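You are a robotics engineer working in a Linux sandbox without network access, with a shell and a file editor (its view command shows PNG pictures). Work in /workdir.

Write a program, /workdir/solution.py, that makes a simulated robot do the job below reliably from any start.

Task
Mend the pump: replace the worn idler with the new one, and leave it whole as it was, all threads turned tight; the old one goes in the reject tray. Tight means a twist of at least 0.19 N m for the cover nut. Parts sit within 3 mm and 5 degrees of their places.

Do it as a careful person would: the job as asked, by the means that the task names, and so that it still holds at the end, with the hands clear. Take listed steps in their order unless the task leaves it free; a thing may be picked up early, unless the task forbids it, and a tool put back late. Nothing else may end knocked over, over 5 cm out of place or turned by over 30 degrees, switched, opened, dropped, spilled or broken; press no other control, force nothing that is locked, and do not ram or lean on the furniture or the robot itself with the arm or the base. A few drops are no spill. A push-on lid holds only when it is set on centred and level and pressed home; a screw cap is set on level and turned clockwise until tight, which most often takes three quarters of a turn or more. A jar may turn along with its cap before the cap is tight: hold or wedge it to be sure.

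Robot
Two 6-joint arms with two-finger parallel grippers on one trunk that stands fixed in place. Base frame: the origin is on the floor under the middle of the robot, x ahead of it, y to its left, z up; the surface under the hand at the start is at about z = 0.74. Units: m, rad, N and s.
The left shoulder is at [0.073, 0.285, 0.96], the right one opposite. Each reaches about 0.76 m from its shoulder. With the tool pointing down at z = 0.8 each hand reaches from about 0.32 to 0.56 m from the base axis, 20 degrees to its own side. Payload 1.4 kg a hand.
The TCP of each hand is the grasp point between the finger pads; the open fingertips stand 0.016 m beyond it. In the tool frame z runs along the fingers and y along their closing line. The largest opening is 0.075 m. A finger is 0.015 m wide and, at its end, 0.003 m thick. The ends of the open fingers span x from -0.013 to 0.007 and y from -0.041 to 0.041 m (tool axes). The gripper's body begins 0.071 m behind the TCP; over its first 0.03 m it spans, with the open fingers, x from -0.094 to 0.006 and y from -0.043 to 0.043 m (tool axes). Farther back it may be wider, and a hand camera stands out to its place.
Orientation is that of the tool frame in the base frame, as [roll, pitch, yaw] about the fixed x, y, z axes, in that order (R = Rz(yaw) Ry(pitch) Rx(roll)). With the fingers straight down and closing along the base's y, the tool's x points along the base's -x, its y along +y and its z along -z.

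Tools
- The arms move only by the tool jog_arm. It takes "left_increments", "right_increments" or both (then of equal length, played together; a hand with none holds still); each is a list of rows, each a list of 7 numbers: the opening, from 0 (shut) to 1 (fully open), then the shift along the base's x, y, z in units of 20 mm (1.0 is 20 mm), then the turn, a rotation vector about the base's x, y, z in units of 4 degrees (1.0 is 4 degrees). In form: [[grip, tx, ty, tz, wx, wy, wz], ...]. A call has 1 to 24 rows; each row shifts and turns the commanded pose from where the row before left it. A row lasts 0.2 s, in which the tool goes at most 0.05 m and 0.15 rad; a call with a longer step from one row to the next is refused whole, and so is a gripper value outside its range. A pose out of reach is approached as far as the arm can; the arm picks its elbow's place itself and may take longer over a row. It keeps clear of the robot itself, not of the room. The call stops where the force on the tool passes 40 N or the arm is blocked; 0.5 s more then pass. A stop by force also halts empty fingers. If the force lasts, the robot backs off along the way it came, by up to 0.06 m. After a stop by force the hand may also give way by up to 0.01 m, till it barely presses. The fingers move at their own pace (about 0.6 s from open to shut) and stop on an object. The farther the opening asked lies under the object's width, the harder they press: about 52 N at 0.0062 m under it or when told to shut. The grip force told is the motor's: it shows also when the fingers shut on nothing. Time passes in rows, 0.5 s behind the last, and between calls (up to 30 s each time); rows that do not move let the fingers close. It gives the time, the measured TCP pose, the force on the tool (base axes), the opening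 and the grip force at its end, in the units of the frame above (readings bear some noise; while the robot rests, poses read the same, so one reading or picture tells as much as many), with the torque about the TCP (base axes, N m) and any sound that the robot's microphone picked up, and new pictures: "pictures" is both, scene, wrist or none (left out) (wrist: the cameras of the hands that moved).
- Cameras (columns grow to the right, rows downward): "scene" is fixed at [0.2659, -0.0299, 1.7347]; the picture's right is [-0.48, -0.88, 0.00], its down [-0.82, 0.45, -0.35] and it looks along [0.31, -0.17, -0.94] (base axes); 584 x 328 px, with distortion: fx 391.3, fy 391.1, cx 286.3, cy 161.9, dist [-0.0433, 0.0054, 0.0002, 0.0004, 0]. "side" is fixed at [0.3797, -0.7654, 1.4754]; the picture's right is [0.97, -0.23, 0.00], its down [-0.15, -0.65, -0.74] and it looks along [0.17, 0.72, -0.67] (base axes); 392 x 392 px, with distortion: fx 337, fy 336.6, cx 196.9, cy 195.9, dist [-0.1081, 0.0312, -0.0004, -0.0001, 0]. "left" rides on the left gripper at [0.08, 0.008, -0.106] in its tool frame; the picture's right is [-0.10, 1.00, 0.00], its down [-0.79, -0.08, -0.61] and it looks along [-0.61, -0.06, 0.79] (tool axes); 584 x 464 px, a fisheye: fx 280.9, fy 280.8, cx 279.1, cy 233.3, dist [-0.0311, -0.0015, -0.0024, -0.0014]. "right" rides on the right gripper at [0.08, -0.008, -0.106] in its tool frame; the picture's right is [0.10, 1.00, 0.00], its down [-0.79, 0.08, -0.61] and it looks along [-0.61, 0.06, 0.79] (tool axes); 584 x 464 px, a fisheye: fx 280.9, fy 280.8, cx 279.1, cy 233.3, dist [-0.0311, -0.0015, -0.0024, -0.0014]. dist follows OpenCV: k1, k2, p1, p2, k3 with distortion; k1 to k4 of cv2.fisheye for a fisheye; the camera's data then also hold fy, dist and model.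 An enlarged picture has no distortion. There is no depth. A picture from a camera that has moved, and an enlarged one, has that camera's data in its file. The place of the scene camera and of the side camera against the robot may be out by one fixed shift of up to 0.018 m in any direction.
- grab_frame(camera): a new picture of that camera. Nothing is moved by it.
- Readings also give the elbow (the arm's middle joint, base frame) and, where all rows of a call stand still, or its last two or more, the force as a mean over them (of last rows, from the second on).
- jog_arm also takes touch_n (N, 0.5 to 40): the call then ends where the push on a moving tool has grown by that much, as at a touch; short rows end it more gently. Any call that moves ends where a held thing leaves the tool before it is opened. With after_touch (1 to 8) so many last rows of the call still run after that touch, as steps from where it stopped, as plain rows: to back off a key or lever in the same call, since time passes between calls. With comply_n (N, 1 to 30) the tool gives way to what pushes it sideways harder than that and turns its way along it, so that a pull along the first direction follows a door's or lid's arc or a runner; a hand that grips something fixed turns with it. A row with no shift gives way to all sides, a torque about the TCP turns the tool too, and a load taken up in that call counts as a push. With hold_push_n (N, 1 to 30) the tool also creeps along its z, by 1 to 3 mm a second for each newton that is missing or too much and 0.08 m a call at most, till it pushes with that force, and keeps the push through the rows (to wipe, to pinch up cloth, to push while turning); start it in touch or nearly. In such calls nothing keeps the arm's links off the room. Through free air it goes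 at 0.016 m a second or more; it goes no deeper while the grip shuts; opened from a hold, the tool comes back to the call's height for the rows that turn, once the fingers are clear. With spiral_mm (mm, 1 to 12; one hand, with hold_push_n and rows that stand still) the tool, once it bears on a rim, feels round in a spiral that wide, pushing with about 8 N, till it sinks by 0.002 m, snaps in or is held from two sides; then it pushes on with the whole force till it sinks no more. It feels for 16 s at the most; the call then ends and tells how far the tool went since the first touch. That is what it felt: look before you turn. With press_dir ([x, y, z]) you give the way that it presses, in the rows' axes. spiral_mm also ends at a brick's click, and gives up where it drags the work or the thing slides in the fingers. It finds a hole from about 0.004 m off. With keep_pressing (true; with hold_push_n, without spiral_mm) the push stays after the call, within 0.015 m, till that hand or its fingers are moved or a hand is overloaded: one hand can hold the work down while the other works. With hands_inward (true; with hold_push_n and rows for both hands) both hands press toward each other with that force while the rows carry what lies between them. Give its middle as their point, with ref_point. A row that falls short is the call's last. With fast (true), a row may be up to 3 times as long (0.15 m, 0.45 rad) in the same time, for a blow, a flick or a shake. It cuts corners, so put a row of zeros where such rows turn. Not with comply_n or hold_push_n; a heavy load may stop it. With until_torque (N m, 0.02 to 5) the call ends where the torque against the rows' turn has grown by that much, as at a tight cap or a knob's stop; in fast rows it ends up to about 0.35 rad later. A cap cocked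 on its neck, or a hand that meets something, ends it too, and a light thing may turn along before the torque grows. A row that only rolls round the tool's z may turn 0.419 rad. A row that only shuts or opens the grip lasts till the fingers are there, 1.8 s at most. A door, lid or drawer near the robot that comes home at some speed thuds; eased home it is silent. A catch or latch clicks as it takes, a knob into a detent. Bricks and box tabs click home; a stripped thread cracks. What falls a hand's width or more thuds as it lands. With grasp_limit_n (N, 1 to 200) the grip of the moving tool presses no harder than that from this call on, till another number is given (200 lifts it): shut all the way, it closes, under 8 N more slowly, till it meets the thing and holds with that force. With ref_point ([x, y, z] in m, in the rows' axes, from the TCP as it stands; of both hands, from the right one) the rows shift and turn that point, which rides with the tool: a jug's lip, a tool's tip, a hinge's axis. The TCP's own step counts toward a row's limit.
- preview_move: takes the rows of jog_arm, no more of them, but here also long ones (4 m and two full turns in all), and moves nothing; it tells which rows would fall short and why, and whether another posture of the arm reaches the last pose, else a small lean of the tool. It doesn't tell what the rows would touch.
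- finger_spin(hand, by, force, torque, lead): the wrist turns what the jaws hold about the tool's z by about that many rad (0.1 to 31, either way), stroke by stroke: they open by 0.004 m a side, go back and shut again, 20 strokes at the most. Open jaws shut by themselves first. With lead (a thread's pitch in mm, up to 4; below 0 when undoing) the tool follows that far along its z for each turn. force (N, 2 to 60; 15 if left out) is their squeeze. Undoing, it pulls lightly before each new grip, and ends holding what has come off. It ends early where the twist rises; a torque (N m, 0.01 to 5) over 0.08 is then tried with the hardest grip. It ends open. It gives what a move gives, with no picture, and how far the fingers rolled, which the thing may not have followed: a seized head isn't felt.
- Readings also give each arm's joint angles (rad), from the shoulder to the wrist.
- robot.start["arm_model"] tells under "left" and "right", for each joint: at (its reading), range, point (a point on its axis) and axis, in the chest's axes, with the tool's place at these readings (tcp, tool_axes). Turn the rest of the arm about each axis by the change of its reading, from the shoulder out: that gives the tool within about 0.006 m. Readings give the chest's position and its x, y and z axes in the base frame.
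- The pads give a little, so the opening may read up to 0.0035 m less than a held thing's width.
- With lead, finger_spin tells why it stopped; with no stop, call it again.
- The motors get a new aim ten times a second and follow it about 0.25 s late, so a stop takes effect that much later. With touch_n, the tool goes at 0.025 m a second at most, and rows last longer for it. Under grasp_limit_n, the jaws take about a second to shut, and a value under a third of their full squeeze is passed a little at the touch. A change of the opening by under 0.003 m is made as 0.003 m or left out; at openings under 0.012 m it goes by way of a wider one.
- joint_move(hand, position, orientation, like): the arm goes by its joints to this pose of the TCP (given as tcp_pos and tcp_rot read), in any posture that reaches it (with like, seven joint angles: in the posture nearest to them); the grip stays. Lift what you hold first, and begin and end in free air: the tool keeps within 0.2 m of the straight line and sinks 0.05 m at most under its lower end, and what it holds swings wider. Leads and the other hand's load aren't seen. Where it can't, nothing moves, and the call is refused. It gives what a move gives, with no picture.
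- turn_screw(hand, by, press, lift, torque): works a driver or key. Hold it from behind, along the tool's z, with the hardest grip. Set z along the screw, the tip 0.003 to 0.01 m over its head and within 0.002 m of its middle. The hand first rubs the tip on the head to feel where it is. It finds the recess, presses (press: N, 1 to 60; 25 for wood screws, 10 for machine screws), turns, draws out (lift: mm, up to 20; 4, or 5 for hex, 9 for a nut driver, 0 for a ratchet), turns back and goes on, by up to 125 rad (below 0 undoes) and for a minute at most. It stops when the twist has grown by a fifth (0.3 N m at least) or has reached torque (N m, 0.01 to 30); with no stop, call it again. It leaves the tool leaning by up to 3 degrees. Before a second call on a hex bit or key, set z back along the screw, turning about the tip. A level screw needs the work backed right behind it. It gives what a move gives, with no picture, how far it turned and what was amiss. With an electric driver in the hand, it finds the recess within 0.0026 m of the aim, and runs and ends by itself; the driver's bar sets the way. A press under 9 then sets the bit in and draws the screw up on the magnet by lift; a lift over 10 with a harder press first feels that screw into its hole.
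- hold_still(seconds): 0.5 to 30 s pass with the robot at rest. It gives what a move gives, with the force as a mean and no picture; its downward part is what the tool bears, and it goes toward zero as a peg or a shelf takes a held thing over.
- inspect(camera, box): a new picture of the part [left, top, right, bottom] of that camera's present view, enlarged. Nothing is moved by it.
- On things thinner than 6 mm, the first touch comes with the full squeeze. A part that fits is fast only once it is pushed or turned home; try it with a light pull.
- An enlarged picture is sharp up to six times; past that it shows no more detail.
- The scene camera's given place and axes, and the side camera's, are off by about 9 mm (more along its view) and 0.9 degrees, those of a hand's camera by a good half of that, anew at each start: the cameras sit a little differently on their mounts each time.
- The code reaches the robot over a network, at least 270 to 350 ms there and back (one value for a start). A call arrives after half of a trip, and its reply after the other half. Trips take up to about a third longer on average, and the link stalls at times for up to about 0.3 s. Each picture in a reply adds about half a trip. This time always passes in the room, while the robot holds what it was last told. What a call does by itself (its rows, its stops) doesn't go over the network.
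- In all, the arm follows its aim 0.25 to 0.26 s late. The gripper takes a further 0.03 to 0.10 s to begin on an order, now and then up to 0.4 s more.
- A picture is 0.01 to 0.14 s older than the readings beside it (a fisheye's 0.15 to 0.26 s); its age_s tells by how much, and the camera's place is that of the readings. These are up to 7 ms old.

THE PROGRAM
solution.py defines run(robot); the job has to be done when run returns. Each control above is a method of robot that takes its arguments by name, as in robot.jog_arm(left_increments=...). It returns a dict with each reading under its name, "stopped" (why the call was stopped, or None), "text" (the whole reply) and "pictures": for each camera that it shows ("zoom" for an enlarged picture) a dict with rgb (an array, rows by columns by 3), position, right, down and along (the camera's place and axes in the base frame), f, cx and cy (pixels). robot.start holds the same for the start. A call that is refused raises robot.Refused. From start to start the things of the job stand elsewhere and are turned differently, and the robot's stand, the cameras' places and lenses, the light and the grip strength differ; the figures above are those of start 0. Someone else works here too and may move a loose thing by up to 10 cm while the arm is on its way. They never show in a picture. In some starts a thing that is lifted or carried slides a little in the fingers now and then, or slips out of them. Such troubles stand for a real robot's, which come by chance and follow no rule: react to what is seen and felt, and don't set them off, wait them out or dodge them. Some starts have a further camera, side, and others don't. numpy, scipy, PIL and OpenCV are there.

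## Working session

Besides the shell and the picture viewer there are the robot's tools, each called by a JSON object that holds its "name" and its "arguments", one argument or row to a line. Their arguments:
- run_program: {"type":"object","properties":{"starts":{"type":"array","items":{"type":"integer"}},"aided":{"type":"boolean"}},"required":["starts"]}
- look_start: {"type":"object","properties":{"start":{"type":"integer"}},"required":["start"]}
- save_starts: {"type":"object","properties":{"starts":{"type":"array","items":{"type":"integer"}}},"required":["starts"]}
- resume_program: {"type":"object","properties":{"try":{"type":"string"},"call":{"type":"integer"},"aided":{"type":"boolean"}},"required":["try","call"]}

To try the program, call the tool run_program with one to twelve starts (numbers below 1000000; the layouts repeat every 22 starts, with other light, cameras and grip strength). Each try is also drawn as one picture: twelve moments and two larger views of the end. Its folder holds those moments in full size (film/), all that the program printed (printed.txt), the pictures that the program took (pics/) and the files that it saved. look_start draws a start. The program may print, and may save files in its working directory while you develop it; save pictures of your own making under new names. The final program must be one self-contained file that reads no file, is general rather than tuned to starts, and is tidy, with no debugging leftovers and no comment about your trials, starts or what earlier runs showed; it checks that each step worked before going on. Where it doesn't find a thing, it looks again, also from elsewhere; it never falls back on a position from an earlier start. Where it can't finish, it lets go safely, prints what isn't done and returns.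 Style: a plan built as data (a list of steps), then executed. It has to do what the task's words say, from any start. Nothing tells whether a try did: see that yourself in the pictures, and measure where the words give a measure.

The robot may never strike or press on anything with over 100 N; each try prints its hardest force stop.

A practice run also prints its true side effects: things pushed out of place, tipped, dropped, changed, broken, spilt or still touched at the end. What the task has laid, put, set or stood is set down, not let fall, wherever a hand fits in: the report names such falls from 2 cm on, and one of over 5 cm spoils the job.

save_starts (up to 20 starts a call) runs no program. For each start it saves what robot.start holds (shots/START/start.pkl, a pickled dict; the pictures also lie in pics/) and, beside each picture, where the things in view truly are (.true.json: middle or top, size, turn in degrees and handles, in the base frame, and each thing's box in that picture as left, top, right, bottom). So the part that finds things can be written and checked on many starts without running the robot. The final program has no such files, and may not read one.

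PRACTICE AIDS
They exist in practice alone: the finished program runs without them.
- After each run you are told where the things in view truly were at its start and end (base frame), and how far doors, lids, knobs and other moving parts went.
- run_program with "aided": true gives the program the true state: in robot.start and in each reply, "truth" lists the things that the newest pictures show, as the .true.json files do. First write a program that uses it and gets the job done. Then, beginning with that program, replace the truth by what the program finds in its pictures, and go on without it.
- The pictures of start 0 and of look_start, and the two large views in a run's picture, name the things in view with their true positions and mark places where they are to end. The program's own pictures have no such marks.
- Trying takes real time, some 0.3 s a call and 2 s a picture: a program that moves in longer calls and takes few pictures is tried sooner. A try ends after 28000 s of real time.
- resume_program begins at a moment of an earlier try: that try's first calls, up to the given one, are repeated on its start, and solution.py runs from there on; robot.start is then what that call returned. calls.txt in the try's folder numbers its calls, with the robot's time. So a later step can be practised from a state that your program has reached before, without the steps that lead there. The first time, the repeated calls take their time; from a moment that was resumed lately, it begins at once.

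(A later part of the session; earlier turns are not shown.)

```bash
cd /workdir && cat src/a_geometry.py src/b_shapes.py
```

```text
"""Mends the pump: takes it apart, swaps the worn idler for the new one and builds it up again.

The right arm does the work. All poses are kept in the pump's frame: its origin lies on the bench under the pump's
middle, x runs from the driving gear to the idler and z up. The hand's camera finds each thing by its edges.
"""
from contextlib import suppress
from copy import copy
from itertools import product

import cv2
import numpy as np
from scipy.spatial.transform import Rotation

MM = 1e-3
DEG = np.pi / 180
TURN = 2 * np.pi
HERE = np.eye(4)
inv = np.linalg.inv
norm = np.linalg.norm


class Trouble(Exception):
    """A step did not work out, and may be tried again."""


class Hopeless(Exception):
    """The job cannot be finished."""


# ---------------------------------------------------------------- geometry

def rot(vector):
    return cv2.Rodrigues(np.array(vector, float))[0]


def rvec(matrix):
    return Rotation.from_matrix(matrix[:3, :3]).as_rotvec()


def pose(rotation=np.eye(3), place=(0, 0, 0)):
    out = np.eye(4)
    out[:3, :3], out[:3, 3] = rotation, place
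    return out


def at(x=0.0, y=0.0, z=0.0, yaw=0.0):
    """An upright pose, given in millimetres and radians."""
    return pose(rot([0, 0, yaw]), np.array([x, y, z]) * MM)


def apply(frame, points):
    return points @ frame[:3, :3].T + frame[:3, 3]


def gap(here, there):
    """The shift and the turn that lead from one pose to another, in their common axes."""
    return np.concatenate([there[:3, 3] - here[:3, 3], rvec(there[:3, :3] @ here[:3, :3].T)])


def moved(frame, step):
    return pose(rot(step[3:]) @ frame[:3, :3], frame[:3, 3] + step[:3])


def raised(frame, height):
    return pose(frame[:3, :3], frame[:3, 3] + [0, 0, height])


def withdrawn(tool, distance):
    """The tool's pose after it has gone up between the planes of its pads."""
    up = np.array([0, 0, 1]) - tool[:3, 1] * tool[2, 1]
    return pose(tool[:3, :3], tool[:3, 3] + up / up[2] * distance)


def swing(start, end):
    """The least turn that takes one direction to another."""
    axis = np.cross(start, end)
    return rot(axis * np.arctan2(norm(axis), np.dot(start, end)) / max(norm(axis), 1e-12))


def yaw_of(frame):
    return np.arctan2(frame[1, 0] - frame[0, 1] * np.sign(frame[2, 2]),
                      frame[0, 0] + frame[1, 1] * np.sign(frame[2, 2]))


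def tilt_of(frame):
    return np.arccos(np.clip(frame[2, 2], -1, 1))


def wrap(angle, period=TURN):
    return (angle + period / 2) % period - period / 2


# ---------------------------------------------------------------- shapes (millimetres)

def line(corners, z=None, step=2.0, closed=False):
    """Points and directions along a polyline, at the height z if its corners are plane."""
    corners = np.array(corners, float)
    if z is not None:
        corners = np.c_[corners, np.full(len(corners), z)]
    out = []
    for a, b in zip(corners if closed else corners[:-1], np.roll(corners, -1, 0)):
        n = max(1, round(norm(b - a) / step))
        share = (np.arange(n)[:, None] + 1) / (n + 1)
        out.append(np.c_[a + share * (b - a), np.tile((b - a) / norm(b - a), (n, 1))])
    return np.vstack(out)


def ring(x, radius, z, step=1.5):
    n = round(TURN * radius / step)
    c, s = np.cos(np.arange(n) * TURN / n), np.sin(np.arange(n) * TURN / n)
    return np.c_[x + radius * c, radius * s, np.full(n, z), -s, c, np.zeros(n)]


def oval(half_x, half_y, radius, z, step=2.5):
    """The outline of a rectangle with round corners."""
    a, b = half_x - radius, half_y - radius
    arcs = ring(0, radius, z, step)
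    arcs[:, :2] += np.where(arcs[:, :2] < 0, -1, 1) * [a, b]
    sides = [line([(-a, s * half_y), (a, s * half_y)], z, step) for s in (1, -1) if a > 1]
    sides += [line([(s * half_x, -b), (s * half_x, b)], z, step) for s in (1, -1) if b > 1]
    return np.vstack([arcs] + sides)


def hexagon(x, y, radius, z):
    angles = (30 + 60 * np.arange(6)) * DEG
    return line(np.c_[x + radius * np.cos(angles), y + radius * np.sin(angles)], z, closed=True)


def teeth(z):
    flank = np.array([(13.9, 1.72), (15.5, 2.04), (17.3, 2.05), (19.2, 1.15), (20.8, 0.2)])
    tooth = np.vstack([flank * [1, -1], flank[::-1]])
    return line(np.vstack([tooth @ rot([0, 0, k * TOOTH])[:2, :2].T for k in range(12)]), z, closed=True)


def between(edges, low, high):
    """The part of some edges that lies between two values of x."""
    return edges[(edges[:, 0] > low) & (edges[:, 0] < high)]


def post(x, radius, low, high):
    return x, 0, radius, radius, radius, low, high


class Shape:
    """A rigid thing as its visible edges, the blocks that it fills, and the round posts that show an outline.

    A block is (x, y, half length, half width, corner radius, bottom, top). The shape looks the same after a turn
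    by `period`, which is zero for a round one."""

    def __init__(self, edges, blocks, posts=(), period=TURN):
        edges = np.vstack(edges)
        self.points, self.directions = edges[:, :3] * MM, edges[:, 3:]
        self.blocks = np.array([*blocks, *posts], float) * MM
        self.posts = np.array(posts, float).reshape(-1, 7) * MM
        self.period = period
        b = self.blocks
        self.low = np.r_[(b[:, :2] - b[:, 2:4]).min(0), b[:, 5].min()]
        self.high = np.r_[(b[:, :2] + b[:, 2:4]).max(0), b[:, 6].max()]
        self.middle = (self.low + self.high) / 2

    def outline(self, eye):
        """Edge points and their directions as seen from a point in the shape's frame."""
        points, directions = [self.points], [self.directions]
        for x, y, radius, _, _, low, high in self.posts:
            heights = np.arange(low + MM, high - 0.5 * MM, 1.5 * MM)
            away = eye[:2] - [x, y]
            if norm(away) > max(2 * radius, 0.25 * abs(eye[2] - high)):
                for side in (1, -1):
                    a = np.arctan2(away[1], away[0]) + side * np.arccos(radius / norm(away))
                    points.append(np.c_[np.tile([x + radius * np.cos(a), y + radius * np.sin(a)],
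                                                (len(heights), 1)), heights])
                    directions.append(np.tile([0.0, 0.0, 1.0], (len(heights), 1)))
        return np.vstack(points), np.vstack(directions)

    def holds(self, points, margin):
        """Which points lie inside the shape, widened by a margin."""
        inside = np.zeros(len(points), bool)
        near = np.flatnonzero(((points > self.low - margin) & (points < self.high + margin)).all(1))
        p = points[near]
        for x, y, half_x, half_y, radius, low, high in self.blocks if len(near) else ():
            dx = np.maximum(abs(p[:, 0] - x) - half_x + radius, 0)
            dy = np.maximum(abs(p[:, 1] - y) - half_y + radius, 0)
            inside[near] |= (np.hypot(dx, dy) < radius + margin) & (p[:, 2] > low) & (p[:, 2] < high)
        return inside

    def hull(self):
        """Points round the shape's bottom and top."""
        rims = [oval(*block[2:5] / MM, z / MM, 6)[:, :3] * MM + [*block[:2], 0]
                for block in self.blocks for z in block[5:]]
        return np.vstack(rims)

    def core(self):
        """Points well within the shape's outline."""
        return self.middle + 0.6 * (self.hull() - self.middle)

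    def heights(self, place):
        """How high the lowest and the highest point lie at a pose."""
        heights = apply(place, self.hull())[:, 2]
        return heights.min(), heights.max()


class Hand(Shape):
    """The gripper at a given opening, in the tool frame."""

    OUTLINE = np.array([(5, 17.5, -35), (4.85, 7.63, -10.9), (5, 2.8, 16), (5, 0.07, 16), (-7.44, 0, 16),
                        (-33.6, 0.82, -15)])

    def __init__(self, opening):
        self.half = opening / 2 / MM
        edges = [line((self.OUTLINE + [0, self.half, 0]) * [1, side, 1], step=1.2) for side in (1, -1)]
        super().__init__(edges, [(-44, 0, 50, 90, 1, -100, 16)])

    @staticmethod
    def finger(z):
        """A finger's back edge and its thickness at a height."""
        return -7.5 + 0.85 * (z - 16), np.interp(z, [-71, -35, -10.9, 16], [34, 17.5, 7.6, 2.8])

    def holds(self, points, margin):
        """Which points the hand hides."""
        x, y, z = points.T / MM
        y, (back, thickness), blur = abs(y) - self.half, self.finger(z), 0.8
        finger = ((z < 16 + blur) & (z > -71) & (x < 5 + blur) & (x > back - blur)
                  & (y > -blur) & (y < thickness + blur))
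        return finger | ((z < -60) & (z > -100) & (x < 8) & (x > -95) & (y < 50))

    def hull(self):
        """Points on the fingers, under the gripper's body and round the camera."""
        points = []
        for z in np.arange(16, -71, -4.5):
            back, thickness = self.finger(z)
            points += [(x, side * (self.half + y), z) for x in np.linspace(back, 5, int(2.5 - back / 6))
                       for y in (0, thickness) for side in (1, -1)]
        points += [(x, y, -67) for x in range(-96, 10, 7) for y in range(-45, 46, 9)]
        points += [(80 + x, y - 8, z) for x in range(-24, 25, 8) for y in range(-24, 25, 8) for z in (-90, -130)]
        return np.array(points, float) * MM


def closing(wide, narrow):
    """The points that the hand passes as it goes from one opening to another."""
    return np.vstack([Hand(opening).hull() for opening in np.linspace(wide, narrow, 4)])


TOOTH = TURN / 12
STUD_X, AXLE_X = 58, 18
FLOOR_Z, DECK_Z, COVER_TOP_Z, STUD_TOP_Z, PULLEY_Z, SHAFT_TOP_Z = 24, 42, 56, 63, 82, 99.4

BASE = Shape(
    [oval(85.1, 50.1, 10.5, 9.7), oval(83.1, 48.1, 8.5, 12), oval(71.5, 28.6, 28.6, 42.1),
     line([(-62.1, -46.65), (-15.9, -46.65), (-15.9, -35.35), (-62.1, -35.35)], 12, closed=True),
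     between(ring(AXLE_X, 21.76, 42.1), 1, 50), between(ring(-AXLE_X, 21.76, 42.1), -50, -1),
     ring(STUD_X, 3, STUD_TOP_Z, 1), ring(-STUD_X, 3, STUD_TOP_Z, 1),
     ring(-AXLE_X, 7, 81.1), ring(-AXLE_X, 3.8, SHAFT_TOP_Z, 1)]
    + [hexagon(a * 72, b * 38, 5.55, 16.6) for a in (1, -1) for b in (1, -1)],
    [(0, 0, 85, 50, 10, 0, 9.7), (0, 0, 83, 48, 8, 0, 11.8), (0, 0, 72, 29, 29, 0, 41.8),
     (0, 0, 6.5, 51, 1, 20, 35), (0, 0, 10, 37, 1, 16, 38)]
    + [(a * 72, b * 38, 4.8, 4.8, 4.8, 0, 16.4) for a in (1, -1) for b in (1, -1)],
    [post(-AXLE_X, 7, DECK_Z, 81), post(-AXLE_X, 5, 81, 98.5), post(STUD_X, 3.85, 50, 62), post(-STUD_X, 3.85, 50, 62)])
DRIVE = Shape([teeth(17.9)], [post(0, 14, 0, 17.5)])
PORTS = np.array([(0, side * y, 27) for side in (1, -1) for y in (34, 46)]) * MM
KEY = np.array([(x, y, z) for x in (5.2, 5.8, 6.4) for y in np.linspace(-1.6, 1.6, 9) for z in range(61, 70)]) * MM
COVER = Shape(
    [oval(72.1, 29.1, 29.1, 13)] + [ring(x, 5.27, 14.1) for x in (STUD_X, -STUD_X)]
    + [ring(x, radius, 21.1) for x in (AXLE_X, -AXLE_X) for radius in (11.39, 7.8)],
    [(0, 0, 72, 29, 29, 0, 12.8)], [post(x, 12, 14, 20.5) for x in (AXLE_X, -AXLE_X)], period=TURN / 2)
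BUSHES = np.array([(x, 0, 18) for x in (AXLE_X, -AXLE_X)]) * MM
NUT = Shape([ring(0, 12.3, 21, 1), ring(0, 5, 21, 0.8), ring(0, 12.45, 11, 1), ring(0, 7.75, 0, 1), ring(0, 5, 0, 0.8)],
            [post(0, 12.2, 11.1, 20.95)], [post(0, 12.8, 11.4, 20.3), post(0, 8.05, 0.05, 11.2)], period=0)
PULLEY = Shape(
    [ring(0, 25.6, 15.1), ring(0, 26, 13.7), ring(0, 26, 3.1), ring(0, 10.87, 16),
     between(ring(0, 5.64, 16, 1), -6, 4.6)],
    [post(0, 25.5, 13.5, 15), post(0, 25.5, 0, 3), post(0, 18, 0, 15.5)], period=0)
KEYWAY = Shape([between(ring(0, 5, 16, 0.5), -6, 4.3), line([(4.6, -2.1), (7, -2.1), (7, 2.1), (4.6, 2.1)], 16, 0.25)],
               [post(0, 18, 0, 15.5)])
IDLER = Shape([teeth(17.9), ring(0, 6, 40.2, 1)], [post(0, 20.5, 0, 17.5)], [post(0, 6.95, 18, 39)], period=TOOTH)
TRAY = Shape([oval(65, 50, 12, 28), oval(62, 47, 9, 28)],
             [(0, 0, 65, 50, 12, 0, 4)] + [(s * 63.5, 0, 2, 48, 1, 0, 27) for s in (1, -1)]
             + [(0, s * 48.5, 63, 2, 1, 0, 27) for s in (1, -1)], period=TURN / 2)
```

```bash
cd /workdir && cat src/c_vision.py
```

```text
# ---------------------------------------------------------------- seeing

RAY_STEPS = np.r_[0.7, 1.3, 2, 3, np.arange(4.5, 100, 2), np.arange(100, 330, 4)] * MM


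def grid(span, cell, height=0.0):
    """A square of points round the origin: rows run along y, columns along x."""
    x, y = np.meshgrid(*[np.arange(-span, span + 1) * cell] * 2)
    return np.stack([x, y, np.full_like(x, height)], -1)


class View:
    """A picture with its lens. `camera` is the camera's pose as the robot gives it."""

    def __init__(self, picture):
        self.rgb = np.asarray(picture["rgb"])
        self.focal = np.array([picture["f"], picture.get("fy", picture["f"])])
        self.centre = np.array([picture["cx"], picture["cy"]])
        self.fisheye = picture["dist"] if picture.get("model") == "fisheye" else None
        axes = np.c_[picture["right"], picture["down"], picture["along"]]
        self.camera = pose(Rotation.from_matrix(axes).as_matrix(), picture["position"])
        self.size = np.array(self.rgb.shape[1::-1])
        self.blurred = {}

    def pixels(self, points):
        """Where points, given in the camera's frame, show."""
        if self.fisheye is None:
            return points[..., :2] / np.maximum(points[..., 2:], 1e-3) * self.focal + self.centre
        r = np.maximum(norm(points[..., :2], axis=-1, keepdims=True), 1e-9)
        t = np.minimum(np.arctan2(r, points[..., 2:]), 1.5)
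        bent = t * (1 + sum(k * t ** (2 * i + 2) for i, k in enumerate(self.fisheye)))
        return points[..., :2] / r * bent * self.focal + self.centre

    def shows(self, pixels, spare=0):
        """Which pixels lie within the picture, or no more than `spare` outside it."""
        return ((pixels > 3 - spare) & (pixels < self.size - 4 + spare)).all(-1)

    def smooth(self, sigma):
        if sigma not in self.blurred:
            self.blurred[sigma] = cv2.GaussianBlur(16 * np.sqrt(self.rgb.astype(np.float32) + 10), (0, 0), sigma)
        return self.blurred[sigma]

    def sample(self, pixels, sigma):
        pixels = pixels.astype(np.float32)
        return cv2.remap(self.smooth(sigma), pixels[..., 0], pixels[..., 1], cv2.INTER_CUBIC,
                         borderMode=cv2.BORDER_REPLICATE)

    def brass(self):
        """The same view, dimmed but for what is of brass."""
        red, green, blue = np.moveaxis(self.smooth(1.0), 2, 0)
        mask = ((green ** 2 > 1.24 * red * blue) & (red > green)).astype(np.uint8)
        for operation, size in (cv2.MORPH_OPEN, 3), (cv2.MORPH_CLOSE, 5):
            mask = cv2.morphologyEx(mask, operation, np.ones((size, size)))
        view = copy(self)
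        view.rgb, view.blurred = 0.2 * self.rgb + 150 * mask[..., None] + 40, {}
        return view

    def colours(self, points):
        columns, rows = np.clip(self.pixels(points), 0, self.size - 1).astype(int).T
        return self.rgb[rows, columns] + 10.0

    def from_above(self, frame, span, cell, height=0.0):
        """The picture of a level grid over the origin of `frame`."""
        pixels = self.pixels(apply(frame, grid(span, cell, height)))
        return self.sample(pixels, max(0.5, round(0.4 * cell * self.focal[0] / norm(frame[:3, 3]), 1)))

    def project(self, frame, points, directions):
        """Pixels and unit normals of edge points."""
        pixels = self.pixels(apply(frame, points))
        along = self.pixels(apply(frame, points + 0.1 * MM * directions)) - pixels
        along /= np.maximum(norm(along, axis=1, keepdims=True), 1e-9)
        return pixels, np.c_[along[:, 1], -along[:, 0]]

    def nearest_edges(self, pixels, normals, reach, sigma):
        """For each pixel, the distance along its normal to the likeliest edge, and that edge's contrast."""
        steps = np.arange(-2.5 * reach - 2, 2.5 * reach + 2.01, 0.5)
        profile = self.sample(pixels[:, None] + normals[:, None] * steps[:, None], sigma)
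        slope, steps = norm(profile[:, 2:] - profile[:, :-2], axis=2), steps[2:-2]
        before, here, after = slope[:, :-2], slope[:, 1:-1], slope[:, 2:]
        merit = ((here > before) & (here >= after)) * np.sqrt(here) * np.exp(-0.5 * (steps / reach) ** 2)
        best = np.arange(len(pixels)), merit.argmax(1)
        bend = np.minimum(before[best] - 2 * here[best] + after[best], -1e-6)
        offsets = steps[best[1]] + np.clip(0.25 * (before[best] - after[best]) / bend, -0.5, 0.5)
        return offsets, np.where(merit[best] > 0, here[best], 0)


class Match:
    """The pose of a thing in the camera's frame, with the share and the number of its edge points that were seen."""

    def __init__(self, frame, support=0.0, count=0):
        self.frame, self.support, self.count = frame, support, count


def placed(bodies, frame):
    """Bodies are pairs of a shape and its pose; this gives them in another frame."""
    return [(shape, frame @ place) for shape, place in bodies]


def edges_of(bodies, eye):
    """The edge points of bodies and their directions."""
    outlines = [(shape.outline(apply(inv(place), eye)), place) for shape, place in bodies]
    return (np.vstack([apply(place, points) for (points, _), place in outlines]),
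            np.vstack([directions @ place[:3, :3].T for (_, directions), place in outlines]))


def unhidden(points, eye, bodies):
    """Which points can be seen from `eye` past some bodies."""
    distance = norm(eye - points, axis=1)[:, None]
    share = np.minimum(RAY_STEPS, distance - 50 * MM) / distance
    rays = (points[:, None] + share[..., None] * (eye - points)[:, None]).reshape(-1, 3)
    hidden = np.zeros(len(rays), bool)
    for shape, place in bodies:
        hidden |= shape.holds(apply(inv(place), rays), -0.25 * MM)
    return ~hidden.reshape(len(points), len(RAY_STEPS)).any(1)


def in_sight(view, bodies, others, spare=0):
    """The edges of `bodies` that neither they nor `others` hide. All are in the camera's frame."""
    eye = np.zeros(3)
    points, directions = edges_of(bodies, eye)
    shown = view.shows(view.pixels(points), spare)
    shown[shown] = unhidden(points[shown], eye, [body for body in bodies if type(body[0]) is Shape] + others)
    return points[shown], directions[shown]


def edge_field(image):
    """Per pixel, the direction of the edge there as a doubled angle, with a length that nears one on clear edges."""
    gx, gy = (cv2.Sobel(image, -1, *order) / 8 for order in ((1, 0), (0, 1)))
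    xx, yy, xy = (gx * gx).sum(2), (gy * gy).sum(2), (gx * gy).sum(2)
    return np.stack([xx - yy, 2 * xy], -1) / (np.sqrt(xx + yy)[..., None] + 2.5) ** 2


def stencil(cells, normals, size):
    """The edge field that points with these normals would leave in a picture of that size."""
    out, (x, y) = np.zeros((size[1], size[0], 2), np.float32), normals.T[:2]
    np.add.at(out, (cells[:, 1], cells[:, 0]), np.c_[x * x - y * y, 2 * x * y])
    return out


def search(view, bodies, frame, reach, cell, yaws, keep=1, allowed=None):
    """The likeliest poses of a group of bodies that stands level within `reach` of the origin of `frame`.

    `frame` is in the camera's frame. The poses are given in `frame`, at places that `allowed` does not rule out."""
    zenith = np.array([0, 0, 2.0])
    points, directions = edges_of(bodies, zenith)
    shown = unhidden(points, zenith, bodies)
    points, normals = points[shown], np.cross(directions[shown], [0, 0, 1])
    size, span = int(norm(points[:, :2], axis=1).max() / cell) + 2, int(reach / cell)
    levels = np.round(points[:, 2] / (3 * cell))
    fields = {level: edge_field(view.from_above(frame, size + span, cell, points[levels == level, 2].mean()))
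              for level in set(levels)}
    scores = []
    for yaw in yaws:
        turn = rot([0, 0, yaw]).T
        cells, turned = np.round((points @ turn)[:, :2] / cell).astype(int) + size, normals @ turn
        scores.append(sum(cv2.matchTemplate(field, stencil(cells[levels == level], turned[levels == level],
                                                           [2 * size + 1] * 2), cv2.TM_CCORR)
                          for level, field in fields.items()) / len(points))
    best, which, found = np.max(scores, 0), np.argmax(scores, 0), []
    if allowed:
        best[~allowed(grid(span, cell))] = -1
    while len(found) < keep and best.max() > -1:
        row, column = np.unravel_index(best.argmax(), best.shape)
        found.append(at((column - span) * cell / MM, (row - span) * cell / MM, 0, yaws[which[row, column]]))
        cv2.circle(best, (int(column), int(row)), size, -1, -1)
    return found


def sweep(view, bodies, others, frames, reach, cell=2, places=1, each=1):
    """Slides each of the poses `frames` over the picture by up to `reach` pixels.

    Returns those that fit best: `each` of them for each of so many `places`."""
    span = int(reach / cell) + 1
    field = cv2.resize(edge_field(view.smooth(max(2, cell / 2.5))), None, fx=1 / cell, fy=1 / cell,
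                       interpolation=cv2.INTER_AREA)
    field = np.pad(cv2.GaussianBlur(field, (0, 0), 0.6), [(2 * span + 2,) * 2] * 2 + [(0, 0)])
    scores, middles, size = np.zeros((len(frames), 2 * span + 1, 2 * span + 1), np.float32), {}, 1
    for index, frame in enumerate(frames):
        points, directions = in_sight(view, placed(bodies, frame), others, reach)
        if len(points) >= 20:
            pixels, normals = view.project(HERE, points, directions)
            cells = np.floor((pixels + 0.5) / cell).astype(int) + span + 2
            low, high = cells.min(0), cells.max(0) + 1
            scores[index] = cv2.matchTemplate(field[low[1]:high[1] + 2 * span, low[0]:high[0] + 2 * span],
                                              stencil(cells - low, normals, high - low), cv2.TM_CCORR)
            scores[index] /= len(points) ** 0.7
            middles[index], size = points.mean(0), (high - low).min() // 4
    found = []
    for _ in range(places):
        row, column = np.unravel_index(scores.max(0).argmax(), scores.shape[1:])
        top, left = max(row - size, 0), max(column - size, 0)
        near = scores[:, top:row + size + 1, left:column + size + 1]
        for index in np.argsort(-near.max((1, 2)))[:each]:
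            if index in middles and near[index].max() > 0:
                down, right = np.unravel_index(near[index].argmax(), near.shape[1:])
                shift = (np.array([left + right, top + down]) - span) * cell / view.focal
                found.append(slid(frames[index], middles[index], shift))
        near[:] = 0
    return found or frames[:1]


def slid(frame, middle, shift):
    """The pose in which a body round `middle` looks as in `frame`, but shifted in the picture's plane."""
    aim = middle + np.r_[shift, 0] * middle[2]
    aim *= (norm(aim) / norm(middle)) ** 0.5
    turn = swing(middle, aim)
    return pose(turn, aim - turn @ middle) @ frame


def refine(view, bodies, others, frame, slack, prior=None, reaches=(5, 3, 2, 1.5, 1.2)):
    """Pulls a group of bodies onto the edges of the picture.

    `frame` is the group's pose in the camera's frame, and `slack` tells how far it may lie from `prior`: three
    shifts and three turns, in the group's own axes."""
    prior = frame if prior is None else prior
    stiffness = np.diag(0.5 / np.asarray(slack, float) ** 2)
    for stage, reach in enumerate(reaches):
        if stage % 2 == 0:
            points, directions = in_sight(view, placed(bodies, frame), others)
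            points, directions = apply(inv(frame), points), directions @ frame[:3, :3]
        if len(points) < 20:
            return Match(frame)
        for _ in range(2):
            pixels, normals = view.project(frame, points, directions)
            offsets, contrast = view.nearest_edges(pixels, normals, reach, 1.6 if reach > 2 else 1.0)
            jacobian = np.stack([((view.pixels(apply(frame @ moved(HERE, 1e-5 * e), points)) - pixels)
                                  * normals).sum(1) / 1e-5 for e in np.eye(6)], 1)
            drift, step = gap(inv(frame) @ prior, HERE), np.zeros(6)
            for _ in range(4):
                weight = contrast / (contrast + 8) / (1 + ((offsets - jacobian @ step) / (0.4 * reach)) ** 2)
                step = np.linalg.solve(jacobian.T @ (jacobian * weight[:, None]) + stiffness,
                                       jacobian.T @ (weight * offsets) - stiffness @ drift)
            frame = frame @ moved(HERE, step)
    found = (abs(offsets - jacobian @ step) < 1) & (contrast > 3)
    return Match(frame, found.mean(), found.sum())


def follow(view, bodies, others, guess, slack, reach):
    """Finds a group of bodies near a guessed pose, or up to `reach` pixels from it."""
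    starts = guess, *sweep(view, bodies, others, [guess], reach)
    return best_of(refine(view, bodies, others, start, slack, guess) for start in starts)


def rummage(view, shape, others, frames, reach, slack):
    """The ways in which a shape fits a picture, of many possible poses and up to `reach` pixels from them."""
    cell = max(2, round(view.focal[0] * shape.high[0] / norm(frames[0][:3, 3]) / 13))
    body, reaches = [(shape, HERE)], (2.5 * cell, 1.7 * cell, cell, max(3, cell / 2), 2, 1.5, 1.2)
    return [refine(view, body, others, start, slack, reaches=reaches)
            for start in sweep(view, body, [], frames, reach, cell, 4, 6)]


def likeness(view, shape, others, frame):
    """The share of a shape's edges that show where they should and run as they should.

    Edges of each direction have about the same say, and hidden ones count as missing."""
    points, directions = in_sight(view, [(shape, frame)], [], np.inf)
    pixels, normals = view.project(HERE, points, directions)
    allowed = 0.3 * MM * view.focal[0] / frame[2, 3]
    offsets, across = view.nearest_edges(pixels, normals, max(1.2, allowed), 1.0)
    ends = view.sample(pixels + normals * offsets[:, None] + [[[1, -1]], [[-1, 1]]] * normals[:, ::-1] / 2, 1.0)
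    found = (abs(offsets) < allowed) & (across > 3) & (norm(ends[0] - ends[1], axis=1) < across / 2)
    found &= view.shows(pixels) & unhidden(points, np.zeros(3), others)
    ways = (np.arctan2(normals[:, 1], normals[:, 0]) % np.pi * 6 / np.pi).astype(int) % 6
    return np.average(found, weights=1 / (np.bincount(ways)[ways] + len(ways) / 40))


def glints(view, camera, height):
    """The places on a level where something brass shows that is no longer than two nuts."""
    span, cell = 200, 2 * MM
    red, green, blue = np.moveaxis(view.from_above(inv(camera), span, cell, height), 2, 0)
    yellow = green ** 2 / (red * blue)
    brass = ((yellow > 1.14 * np.median(yellow)) & (red > green)).astype(np.uint8)
    _, labels, boxes, _ = cv2.connectedComponentsWithStats(cv2.medianBlur(brass, 3))
    density = cv2.GaussianBlur(np.float32((labels > 0) & (boxes[labels, 2:4].max(-1) * cell < 85 * MM)), (0, 0), 3)
    return grid(span, cell, height)[(density > 0.15) & (density == cv2.dilate(density, np.ones((7, 7))))]


def best_of(matches):
    return max(matches, key=lambda match: match.count * match.support, default=Match(HERE))


def grown(mask, cells):
    return cv2.dilate(mask.astype(np.uint8), cv2.getStructuringElement(cv2.MORPH_ELLIPSE, (2 * cells + 1,) * 2)) > 0


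class Bench:
    """A map of where the bench was last seen bare, and where something unknown stood on it."""

    CELL, SPAN = 5 * MM, 80

    def __init__(self):
        self.cells = grid(self.SPAN, self.CELL)
        self.bare = np.zeros(self.cells.shape[:2], bool)
        self.strange = self.bare.copy()

    def update(self, view, camera, known):
        points = apply(inv(camera), self.cells.reshape(-1, 3))
        pixels = view.pixels(points)
        shown = view.shows(pixels) & (norm(pixels - view.centre, axis=1) < 270)
        shown &= norm(points, axis=1) < 2 * camera[2, 3]
        shown[shown] = unhidden(points[shown], np.zeros(3), known)
        shown = ~grown(~shown.reshape(self.bare.shape), 1)
        colour = view.from_above(inv(camera), self.SPAN, self.CELL)
        light = colour.sum(2)
        hue = colour / light[..., None]
        odd = ((norm(hue - np.median(hue[shown], 0), axis=2) > 0.022)
               | (abs(np.log(light / np.median(light[shown]))) > 0.3))
        self.bare[shown], self.strange[shown] = ~odd[shown], odd[shown]

    def lookup(self, layer, points):
        index = np.clip(np.round(points[..., :2] / self.CELL).astype(int) + self.SPAN, 0, 2 * self.SPAN)
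        return layer[index[..., 1], index[..., 0]]

    def clearance(self, bodies):
        """For each cell, the distance to the nearest one that is not bare or that one of these bodies stands on."""
        free = self.bare.copy()
        for shape, place in bodies:
            free &= ~shape.holds(apply(inv(place), self.cells.reshape(-1, 3) + [0, 0, place[2, 3] + MM]),
                                 self.CELL).reshape(free.shape)
        return cv2.distanceTransform(free.astype(np.uint8), cv2.DIST_L2, 5) * self.CELL
```

```bash
cd /workdir && cat src/d_arm.py; cat dev/harness.py dev/build.py dev/drops.py dev/off.py
```

```text
# ---------------------------------------------------------------- the working arm

BENCH_Z = 0.74
JOINTS = [0, 1, 3, 4, 5, 6]
FULL_OPENING = 0.075
WIND_UP = np.array([0.011, -0.022, -0.028, 0.05, 0.025, 0.025])
ROW_SHIFT, ROW_TURN = 0.02, 4 * DEG
STILL = np.zeros(6)


def read_pose(reply, side):
    return pose(Rotation.from_euler("xyz", reply[side + "_tcp_rot"]).as_matrix(), reply[side + "_tcp_pos"])


def pointing_down(lean):
    """The tool with its fingers down and its camera toward x, the wrist leaning toward the camera's side."""
    return pose(rot([np.pi, 0, 0]) @ rot([0, -lean, 0]))


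def rows_for(step, opening, pace, turn=0.14):
    """Rows of jog_arm that make a step at up to `pace` metres and `turn` radians a row."""
    n = max(1, int(np.ceil(max(norm(step[:3]) / pace, norm(step[3:]) / turn))))
    grip = float(np.clip(opening / FULL_OPENING, 0, 1))
    return [[grip, *map(float, step[:3] / n / ROW_SHIFT), *map(float, step[3:] / n / ROW_TURN)]] * n


class Chain:
    """The right arm's kinematics in the base frame."""

    def __init__(self, start):
        model = start["arm_model"]["right"]
        chest = pose(np.array(start["chest axes"]).T, start["chest position"])
        self.zero, self.limits = np.array(model["at"])[JOINTS], np.array(model["range"])[JOINTS]
        self.points = apply(chest, np.array(model["point"])[JOINTS])
        axes = np.array(model["axis"])[JOINTS] @ chest[:3, :3].T
        self.axes = axes / norm(axes, axis=1, keepdims=True)
        self.tool = chest @ pose(Rotation.from_matrix(np.array(model["tool_axes"]).T).as_matrix(), model["tcp"])

    def forward(self, angles):
        """The tool's pose and its Jacobian."""
        frame, points, axes = HERE, [], []
        for point, axis, angle in zip(self.points, self.axes, angles - self.zero):
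            points.append(apply(frame, point))
            axes.append(frame[:3, :3] @ axis)
            turn = rot(axis * angle)
            frame = frame @ pose(turn, point - turn @ point)
        frame = frame @ self.tool
        return frame, np.vstack([np.cross(axes, frame[:3, 3] - np.array(points)).T, np.array(axes).T])

    def heading(self, point):
        """The direction from the shoulder to a point."""
        return np.arctan2(point[1] - self.points[0, 1], point[0] - self.points[0, 0])

    def roll(self, tool):
        """About how far the wrist is rolled at a pose."""
        return wrap(np.pi + self.heading(tool[:3, 3]) - yaw_of(tool))

    def inverse(self, target):
        """The joint angles that put the tool at a pose, or None."""
        angles = np.array([self.heading(target[:3, 3]), 0.7, 1.3, 1.1, 1.57, self.roll(target)])
        for _ in range(14):
            frame, jacobian = self.forward(angles)
            error = gap(frame, target)
            if norm(error) < 2e-5:
                return angles
            step = np.linalg.solve(jacobian.T @ jacobian + 1e-6 * np.eye(6), jacobian.T @ error)
            angles = angles + step * min(1, 0.6 / norm(step))
        return None


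class Arm:
    """The right arm, moved in the pump's frame.

    Its joints are not quite where they are read and its camera is not quite where it is said to be. Each sighting
    of the pump improves an estimate of these errors, and what is left over corrects the moves that follow."""

    SPREAD = np.r_[np.array([0.5, 0.7, 0.7, 3, 3, 3]) * DEG, 0.05, 0.05, 0.02, 0.3]

    def __init__(self, robot):
        self.robot, self.chain = robot, Chain(robot.start)
        self.lens = View(robot.start["pictures"]["right"])
        self.opening = FULL_OPENING
        self.errors, self.first_guess = np.zeros(10), raised(HERE, BENCH_Z)
        self.sightings, self.leftover = [], HERE
        self.note(robot.start)
        self.mount = self.told_mount = inv(self.read) @ self.lens.camera

    def note(self, reply):
        self.reply, self.read = reply, read_pose(reply, "right")
        self.angles = np.array(reply["right_joint angles"])[JOINTS]
        self.width = reply["right_gripper_width"]

    def pump(self, errors=None):
        """The pump's pose in the base frame."""
        errors = self.errors if errors is None else errors
        return moved(self.first_guess, np.r_[errors[6:9], 0, 0, errors[9]])

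    def model(self, read, angles, errors):
        bent = self.chain.forward(angles + errors[:6])[0] @ inv(self.chain.forward(angles)[0])
        return inv(self.pump(errors)) @ bent @ read

    @property
    def tool(self):
        """The tool's true pose in the pump's frame."""
        return self.leftover @ self.model(self.read, self.angles, self.errors)

    @property
    def camera(self):
        return self.tool @ self.mount

    def sighted(self, tool):
        """Takes in the tool's pose as a picture of the pump shows it."""
        self.sightings = [s for s in self.sightings if abs(s[1] - self.angles).max() > 0.15][-9:]
        self.sightings.append((self.read, self.angles, tool))
        noise = np.repeat([1 * MM, 0.25 * DEG], 3)

        def misfit(errors):
            return np.concatenate([gap(self.model(read, angles, errors), seen) / noise
                                   for read, angles, seen in self.sightings] + [errors / self.SPREAD])

        now = misfit(self.errors)
        jacobian = np.stack([(misfit(self.errors + 1e-5 * e) - now) / 1e-5 for e in np.eye(10)], 1)
        self.errors = self.errors - np.linalg.lstsq(jacobian, now, rcond=None)[0]
        self.leftover = tool @ inv(self.model(self.read, self.angles, self.errors))

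    def in_base(self, tool):
        return self.pump() @ inv(self.leftover) @ tool

    def room(self, tool):
        """How far, in radians, the joints stay from their ends at a pose, and the hand from the robot's trunk."""
        target = self.in_base(tool)
        angles = self.chain.inverse(target)
        if angles is None:
            return -1.0
        angles, (low, high) = angles - self.errors[:6], self.chain.limits.T
        trunk = min(target[0, 3] - 0.27, (target @ self.mount)[0, 3] - 0.185)
        return min((angles - low).min(), (high - angles).min(), angles[2] - 0.45, 3 * trunk)

    def within_reach(self, tool):
        """A pose, drawn toward the shoulder as far as the arm needs to take it."""
        inward = apply(inv(self.in_base(HERE)), self.chain.points[0]) - tool[:3, 3]
        step = np.r_[inward[:2] / norm(inward[:2]), 0, 0, 0, 0] * 5 * MM
        for _ in range(12 if norm(inward[:2]) > 0.4 else 0):
            if self.room(tool) < 0.01:
                tool = moved(tool, step)
        return tool

    def joints_for(self, tool):
        """The joint readings at which the tool truly has a pose."""
        angles = self.chain.inverse(self.in_base(tool))
        if angles is None:
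            raise Trouble("a pose is out of reach")
        return angles - self.errors[:6]

    def vantage(self, heading):
        """A pose from which the camera overlooks the bench in a direction from the shoulder."""
        place = np.r_[self.chain.points[0, :2] + 0.35 * np.array([np.cos(heading), np.sin(heading)]), BENCH_Z + 0.2]
        return inv(self.in_base(HERE)) @ pose(rot([0, 0, heading + np.pi]), place) @ pointing_down(-3 * DEG)

    def rows(self, path, pace, turn=0.14):
        """The rows that lead through a list of joint angles."""
        poses = [self.chain.forward(angles)[0] for angles in path]
        return [row for a, b in zip(poses, poses[1:]) for row in rows_for(gap(a, b), self.opening, pace, turn)]

    def play(self, rows, **options):
        """Runs rows; tells why they were stopped, if they were."""
        for first in range(0, len(rows), 24):
            self.note(self.robot.jog_arm(right_increments=rows[first:first + 24], **options))
            if self.reply["stopped"]:
                break
        return self.reply["stopped"]

    def go(self, *tools, pace=0.025, **options):
        """Moves through some poses. If the tool is held back on the way, the arm stops pushing."""
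        stopped = self.play(self.rows([self.angles, *map(self.joints_for, tools)], pace), **options)
        if not stopped and norm(gap(self.tool, tools[-1])[:3]) > 16 * MM:
            self.trace([tools[-1], self.tool])
            return "something is in its way"
        return stopped

    def trace(self, tools, turn=0.14, **options):
        """Moves as from the first of these poses to the last, however far the tool stands off the first."""
        return self.play(self.rows([self.joints_for(tool) for tool in tools], 0.01, turn), **options)

    def arc(self, start, end):
        """Poses that lead from one to another by way of the joints, at an even change of height."""
        first, last = self.joints_for(start), self.joints_for(end)
        path, frame = [], inv(self.in_base(HERE))
        for share in np.linspace(0, 1, int(abs(last - first).max() / 0.2) + 2)[1:]:
            tool = frame @ self.chain.forward(first + share * (last - first) + self.errors[:6])[0]
            path.append(raised(tool, start[2, 3] + share * (end[2, 3] - start[2, 3]) - tool[2, 3]))
        return path

    def settle(self, tool):
        """Comes down on a pose, each joint from the same side, so that their lag and play are always the same."""
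        goal, rest = self.joints_for(tool), rows_for(STILL, self.opening, 1)
        wound, near = goal + WIND_UP, goal + WIND_UP / 4
        return self.play(self.rows([self.angles, wound], 0.015) + rest + self.rows([wound, near], 0.004)
                         + self.rows([near, goal], 0.001) + rest)

    def grip(self, opening, **options):
        self.opening = opening
        self.play(rows_for(STILL, opening, 1), **options)

    def can_see(self, point):
        """Whether a point is near the camera and well within its picture."""
        point = apply(inv(self.camera), point)
        return norm(point) < 0.46 and point[2] > 0.62 * norm(point) and self.lens.shows(self.lens.pixels(point))

    def look(self, points, needed=None):
        """An enlarged picture of some points, given in the camera's frame; it leaves out none of those `needed`."""
        points = points if needed is None else np.vstack([points, needed])
        pixels = self.lens.pixels(points)
        low, high = pixels.min(0), pixels.max(0)
        least = 55 * MM * self.lens.focal[0] / norm(points.mean(0))
        half = min(max((high - low).max() / 2 + 8, least), 170)
        middle = (low + high) / 2
        if needed is not None:
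            pixels = self.lens.pixels(needed)
            middle = np.clip(middle, pixels.max(0) - half + 8, pixels.min(0) + half - 8)
        middle = np.clip(middle, half, self.lens.size - half)
        box = [int(v) for v in (*(middle - half), *(middle + half))]
        return self.taken(self.robot.inspect(camera="right", box=box)["pictures"]["zoom"])

    def look_round(self):
        return self.taken(self.robot.grab_frame(camera="right")["pictures"]["right"])

    def taken(self, picture):
        """A picture as a view. Its camera's place is steadier than the tool's reading, and stands in for it."""
        view = View(picture)
        self.told_mount = moved(self.told_mount, 0.1 * gap(self.told_mount, inv(self.read) @ view.camera))
        self.read = view.camera @ inv(self.told_mount)
        return view

    def calibrate(self):
        """Finds the camera's place on the hand from the outline of the open fingers; tells whether it did."""
        hand = Hand(self.width)
        body, frame = [(hand, HERE)], inv(self.told_mount)
        view = self.look(apply(frame, hand.points))
        sight = frame[:3, 3] / norm(frame[:3, 3])
        frames = [pose(frame[:3, :3], frame[:3, 3] + sight * d * MM) for d in range(-18, 19, 3)]
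        start = pose(frame[:3, :3], sweep(view, body, [], frames, 50)[0][:3, 3])
        match = refine(view, body, [], start, [0.01] * 3 + [0.1 * DEG] * 3, reaches=(6, 4, 3, 2, 1.5, 1.2))
        if match.support > 0.75:
            self.mount = inv(match.frame)
        return match.support > 0.75


KEY_WORDS=('Setback','FOUND','Hopeless','Trying','ASTRAY','TRUTH','FINISHED','Error','Trouble:','Astray:','Refused','draw_tight','crack','Not done','NOTE')
import io,pickle,traceback,time,os,sys,glob,functools
np.set_printoptions(precision=2,suppress=True,linewidth=220)
STOP_AFTER=99; EXPERIMENT=None
def fmt(T): return f"{T[:3,3]*1000} r{rvec(T)/DEG} tilt{tilt_of(T)/DEG:.0f}" if T[2,2]>-0.5 else f"{T[:3,3]*1000} yaw{yaw_of(T)/DEG:.1f} lean{180-tilt_of(T)/DEG:.1f}"
def fg(g): return f"{g[:3]*1000} r{g[3:]/DEG}"
def short(r): return f"t{r.get('time_s')} F{r.get('right_force')} M{r.get('right_moment')} w{r.get('right_gripper_width')} g{r.get('right_gripper_force')} "+' | '.join(l for l in r['text'].split('\n') if not l.startswith(('time_s','left_','right_','chest','right joints allow','truth')))[:330]
class Log:
    def __init__(s,robot): s.r=robot; s.start=robot.start; s.Refused=robot.Refused; s.n=0; s.t=0; s.pics={}; s.log=[]
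    def __getattr__(s,n):
        def f(**k):
            r=getattr(s.r,n)(**k); s.n+=1; s.t=r.get('time_s',s.t)
            s.log.append((s.n,n,k,{a:b for a,b in r.items() if a!='pictures'}))
            if n in('inspect','grab_frame'):
                p=dict(list(r['pictures'].values())[0]); p['rgb']=cv2.imencode('.jpg',p['rgb'],[cv2.IMWRITE_JPEG_QUALITY,93])[1]; s.pics[s.n]=[p,None]
            else:
                o={a:b for a,b in k.items() if 'increments' not in a}
                if o or r['stopped'] or 'heard' in r['text'] or 'sound' in r['text']: say(f"#{s.n} {o} {short(r)}")
            return r
        return f
DEPTH=[0]
def say(*a): print('  '*DEPTH[0]+' '.join(map(str,a)))
def snapshot(job): return dict(parts={n:(p.place if p in job.standing() else None,p.seated) for n,p in job.parts.items()},held=job.held and job.held.name,in_hand=job.grip and inv(job.grip.tool),tool=job.arm.tool,mount=job.arm.mount,width=job.arm.width)
def show(v):
    if isinstance(v,Part): return v.name
    if isinstance(v,Grip): return f'grip w{v.width*1e3:.0f} o{v.opening*1e3:.0f} {fmt(v.tool)}'
    if isinstance(v,Match): return f'{v.support:.2f}/{v.count}'
    if isinstance(v,np.ndarray) and v.shape==(3,): return str(v*1000)
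    if isinstance(v,np.ndarray) and v.shape==(4,4): return fmt(v)
    if isinstance(v,(float,np.floating)): return f'{v:.4f}'
    if isinstance(v,tuple): return '('+','.join(map(show,v))+')'
    if isinstance(v,(list,View)) or callable(v): return '.'
    return str(v)
def traced(name,enter=True):
    f=getattr(Job,name)
    @functools.wraps(f)
    def g(job,*a,**k):
        head=f"{name}({', '.join(map(show,a))})"
        if enter: say(f"> {head} #{job.robot.n} t{job.robot.t}"); DEPTH[0]+=1
        if name not in('see_held','any_way_up'): MATCHES.clear()
        before=job.arm.tool
        try: r=f(job,*a,**k)
        finally:
            if enter: DEPTH[0]-=1
            if job.robot.n in job.robot.pics: job.robot.pics[job.robot.n][1]=snapshot(job)
        if name=='see': say(f"see #{job.robot.n} {' '.join(MATCHES)} jump {fg(gap(before,job.arm.tool))}"+(f" carried {fmt(job.carried())} hand {inv(job.grip.tool)[:3,3]*1000}" if job.held else f" tool {fmt(job.arm.tool)}"))
        elif name=='examine': say(f"examine #{job.robot.n} {a[0].name} {r} {' '.join(MATCHES)} guess {a[1][:3,3]*1000} -> {fmt(a[0].place) if r else ''}")
        elif name=='see_held': pass
        elif name=='any_way_up': say(f'any_way_up #{job.robot.n} {a[2]*1000} {show(r)} like {likeness(a[0],a[1].shape,job.in_the_way(a[1]),r.frame) if r.count else 0:.2f}',fmt(job.arm.camera@r.frame) if r.count else '')
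        elif r is not None or not enter: say(f"= {head} -> {show(r)}")
        return r
    setattr(Job,name,g)
MATCHES=[]
_follow=follow
def follow(*a,**k):
    m=_follow(*a,**k); MATCHES.append(f'{m.support:.2f}/{m.count}'); return m
for n in 'take nudge lift set_down insert regrip comes_off overlook find steer hunt park fetch'.split(): traced(n)
for n in 'see see_held any_way_up examine gauge grip_for any_grip choose_goal stroke twist draw_tight'.split(): traced(n,False)
def save_state(job,index):
    a=job.arm
    st=dict(index=index,n=job.robot.n,arm={k:v for k,v in a.__dict__.items() if k not in('robot','chain','lens','reply')},chain=a.chain.__dict__,lens={**a.lens.__dict__,'blurred':{}},bench=(job.bench.bare,job.bench.strange),
            parts={n:(p.place,p.seated,p.seat,p.lost,p.dropped) for n,p in job.parts.items()},held=job.held and job.held.name,grip=job.grip and job.grip.__dict__)
    pickle.dump(st,open(f'state_{job.robot.n}.pkl','wb'))
def load_state(robot,path):
    st=pickle.load(open(path,'rb')); now=robot.start
    robot.start=pickle.load(open('/workdir/shots/0/start.pkl','rb')); job=Job(robot); robot.start=now
    job.arm.told_mount=pose(Rotation.from_euler('xyz',[-37.77,0,84.45],degrees=True).as_matrix(),[0.0788,-0.0082,-0.1052]); job.arm.__dict__.update(st['arm']); job.arm.chain.__dict__.update(st['chain']); job.arm.lens.__dict__.update(st['lens']); job.bench.bare,job.bench.strange=st['bench']
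    for n,v in st['parts'].items():
        p=job.parts[n]; p.place,p.seated,p.seat=v[:3]
        if len(v)>3: p.lost,p.dropped=v[3:]
    job.held=st['held'] and job.parts[st['held']]; robot.n=st['n']; index=st['index']
    if 'grip' in st:
        if st['grip']: job.grip=Grip(HERE,(0,0,0)); job.grip.__dict__.update(st['grip'])
    else:
        index={5:4,6:5,7:5}.get(index,index-2*(index>7))
        if job.held: job.grip=Grip(inv(st['in_hand']),job.held.holds[0]); job.held.place=job.carried()
    if LOST: p=job.parts[LOST]; p.lost,p.seated=True,False
    return job,index
LOST=None
RESUME=None; INDEX=[0]
_find=Job.find
def find(job,part,*a):
    save_state(job,INDEX[0]); say('ASTRAY',part.name,'state',job.robot.n)
    try: _find(job,part,*a); say('FOUND',job.robot.n,fmt(part.place),'base',apply(job.arm.in_base(part.place),part.shape.middle)*1000)
    finally: say('TRUTH',[(t['name'],t['centre'],t.get('tilt')) for r in job.robot.log[-6:] for t in r[3].get('truth',[]) if part.name.split()[-1] in t['name']][-2:])
Job.find=find
def run(robot):
    REAL=sys.stdout; sys.stdout=BUF=io.StringIO()
    robot=Log(robot); t0=time.process_time()
    job,first=load_state(robot,'/workdir/runs/'+RESUME) if RESUME else (Job(robot),0)
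    try:
        if EXPERIMENT: EXPERIMENT(job)
        else:
            for index,step in list(enumerate(PLAN))[first:STOP_AFTER]:
                say(f'===== {index} {step[0].__name__} {step[1:]} #{robot.n} t{robot.t} cpu{time.process_time()-t0:.0f}')
                INDEX[0]=index; job.carry_out(*step); save_state(job,index+1)
                if step[0].__name__=='read_drive': say('drive',fmt(job.parts['driving gear'].place))
                if index in(1,2,3): say('errors',job.arm.errors[:6]/DEG,job.arm.errors[6:]*1000,'pump',fmt(job.arm.pump()),'mount',fg(gap(job.arm.told_mount,job.arm.mount)))
            say(f'FINISHED #{robot.n} t{robot.t} cpu{time.process_time()-t0:.0f}')
    except Exception: traceback.print_exc(file=sys.stdout)
    out=sys.stdout=REAL; open('log.txt','w').write(BUF.getvalue()); print('\n'.join(l.strip()[:200] for l in BUF.getvalue().split('\n') if any(w in l for w in KEY_WORDS)))
    pickle.dump(robot.pics,open('pics.pkl','wb')); pickle.dump(robot.log,open('log.pkl','wb'))
import sys,glob
src=''.join(open(f).read() for f in sorted(glob.glob('/workdir/src/*.py')))
open('/workdir/dev/core.py','w').write(src)
if len(sys.argv)>1:
    src+='\n'+open('/workdir/dev/harness.py').read()+'\n'+''.join(open('/workdir/dev/'+a).read() if a.endswith('.py') else a+'\n' for a in sys.argv[1:])
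open('/workdir/solution.py','w').write(src.rstrip()+'\n')
import random,re
START=int(re.search(r'start(\d+)',os.getcwd()).group(1)) if 'start' in os.getcwd() else 0
RNG=random.Random(START); JOB=[None]
DROPS={s:RNG.randint(3,32) for s in DROP_STEPS if RNG.random()<DROP_P} if START>=DROP_FROM else {}
_init=Job.__init__
def __init(job,robot): _init(job,robot); JOB[0]=job
Job.__init__=__init
def jog_arm(s,**k):
    f=Log.__getattr__(s,'jog_arm'); job=JOB[0]; rows=k.get('right_increments')
    if job.held and INDEX[0] in DROPS and rows and not (job.held.shape is NUT and job.held.seated):
        n=DROPS[INDEX[0]]
        if n<len(rows):
            del DROPS[INDEX[0]]; w=min(1,(job.arm.width+0.004)/0.075)
            f(**{**k,'right_increments':rows[:n]+[[w,*r[1:]] for r in rows[n:n+3]]})
            r=f(right_increments=[[0]*7]); job.arm.note(r); say('NOTE dropped',job.held.name,fmt(job.carried())); r['stopped']='the held thing left the tool'; return r
        DROPS[INDEX[0]]-=len(rows)
    return f(**k)
Log.jog_arm=jog_arm
import sys,pickle,time; sys.path.insert(0,'/workdir/dev')
exec(open('/workdir/dev/core.py').read())
exec(open('/workdir/dev/harness.py').read())
class Stub:
    start=None; n=0; t=0; pics={}; log=[]
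    class Refused(Exception): pass
def offline(path):
    r=Stub(); job,index=load_state(r,'/workdir/runs/'+path); return job
```

```bash
cd /workdir && cp -r src src_v33 && python3 dev/build.py && python3 -c "import ast;ast.parse(open('solution.py').read())" && wc solution.py && df -h . | tail -1
```

```text
 1780 11075 88782 solution.py
/dev/vda        252G  4.7G   77G   6% /
```

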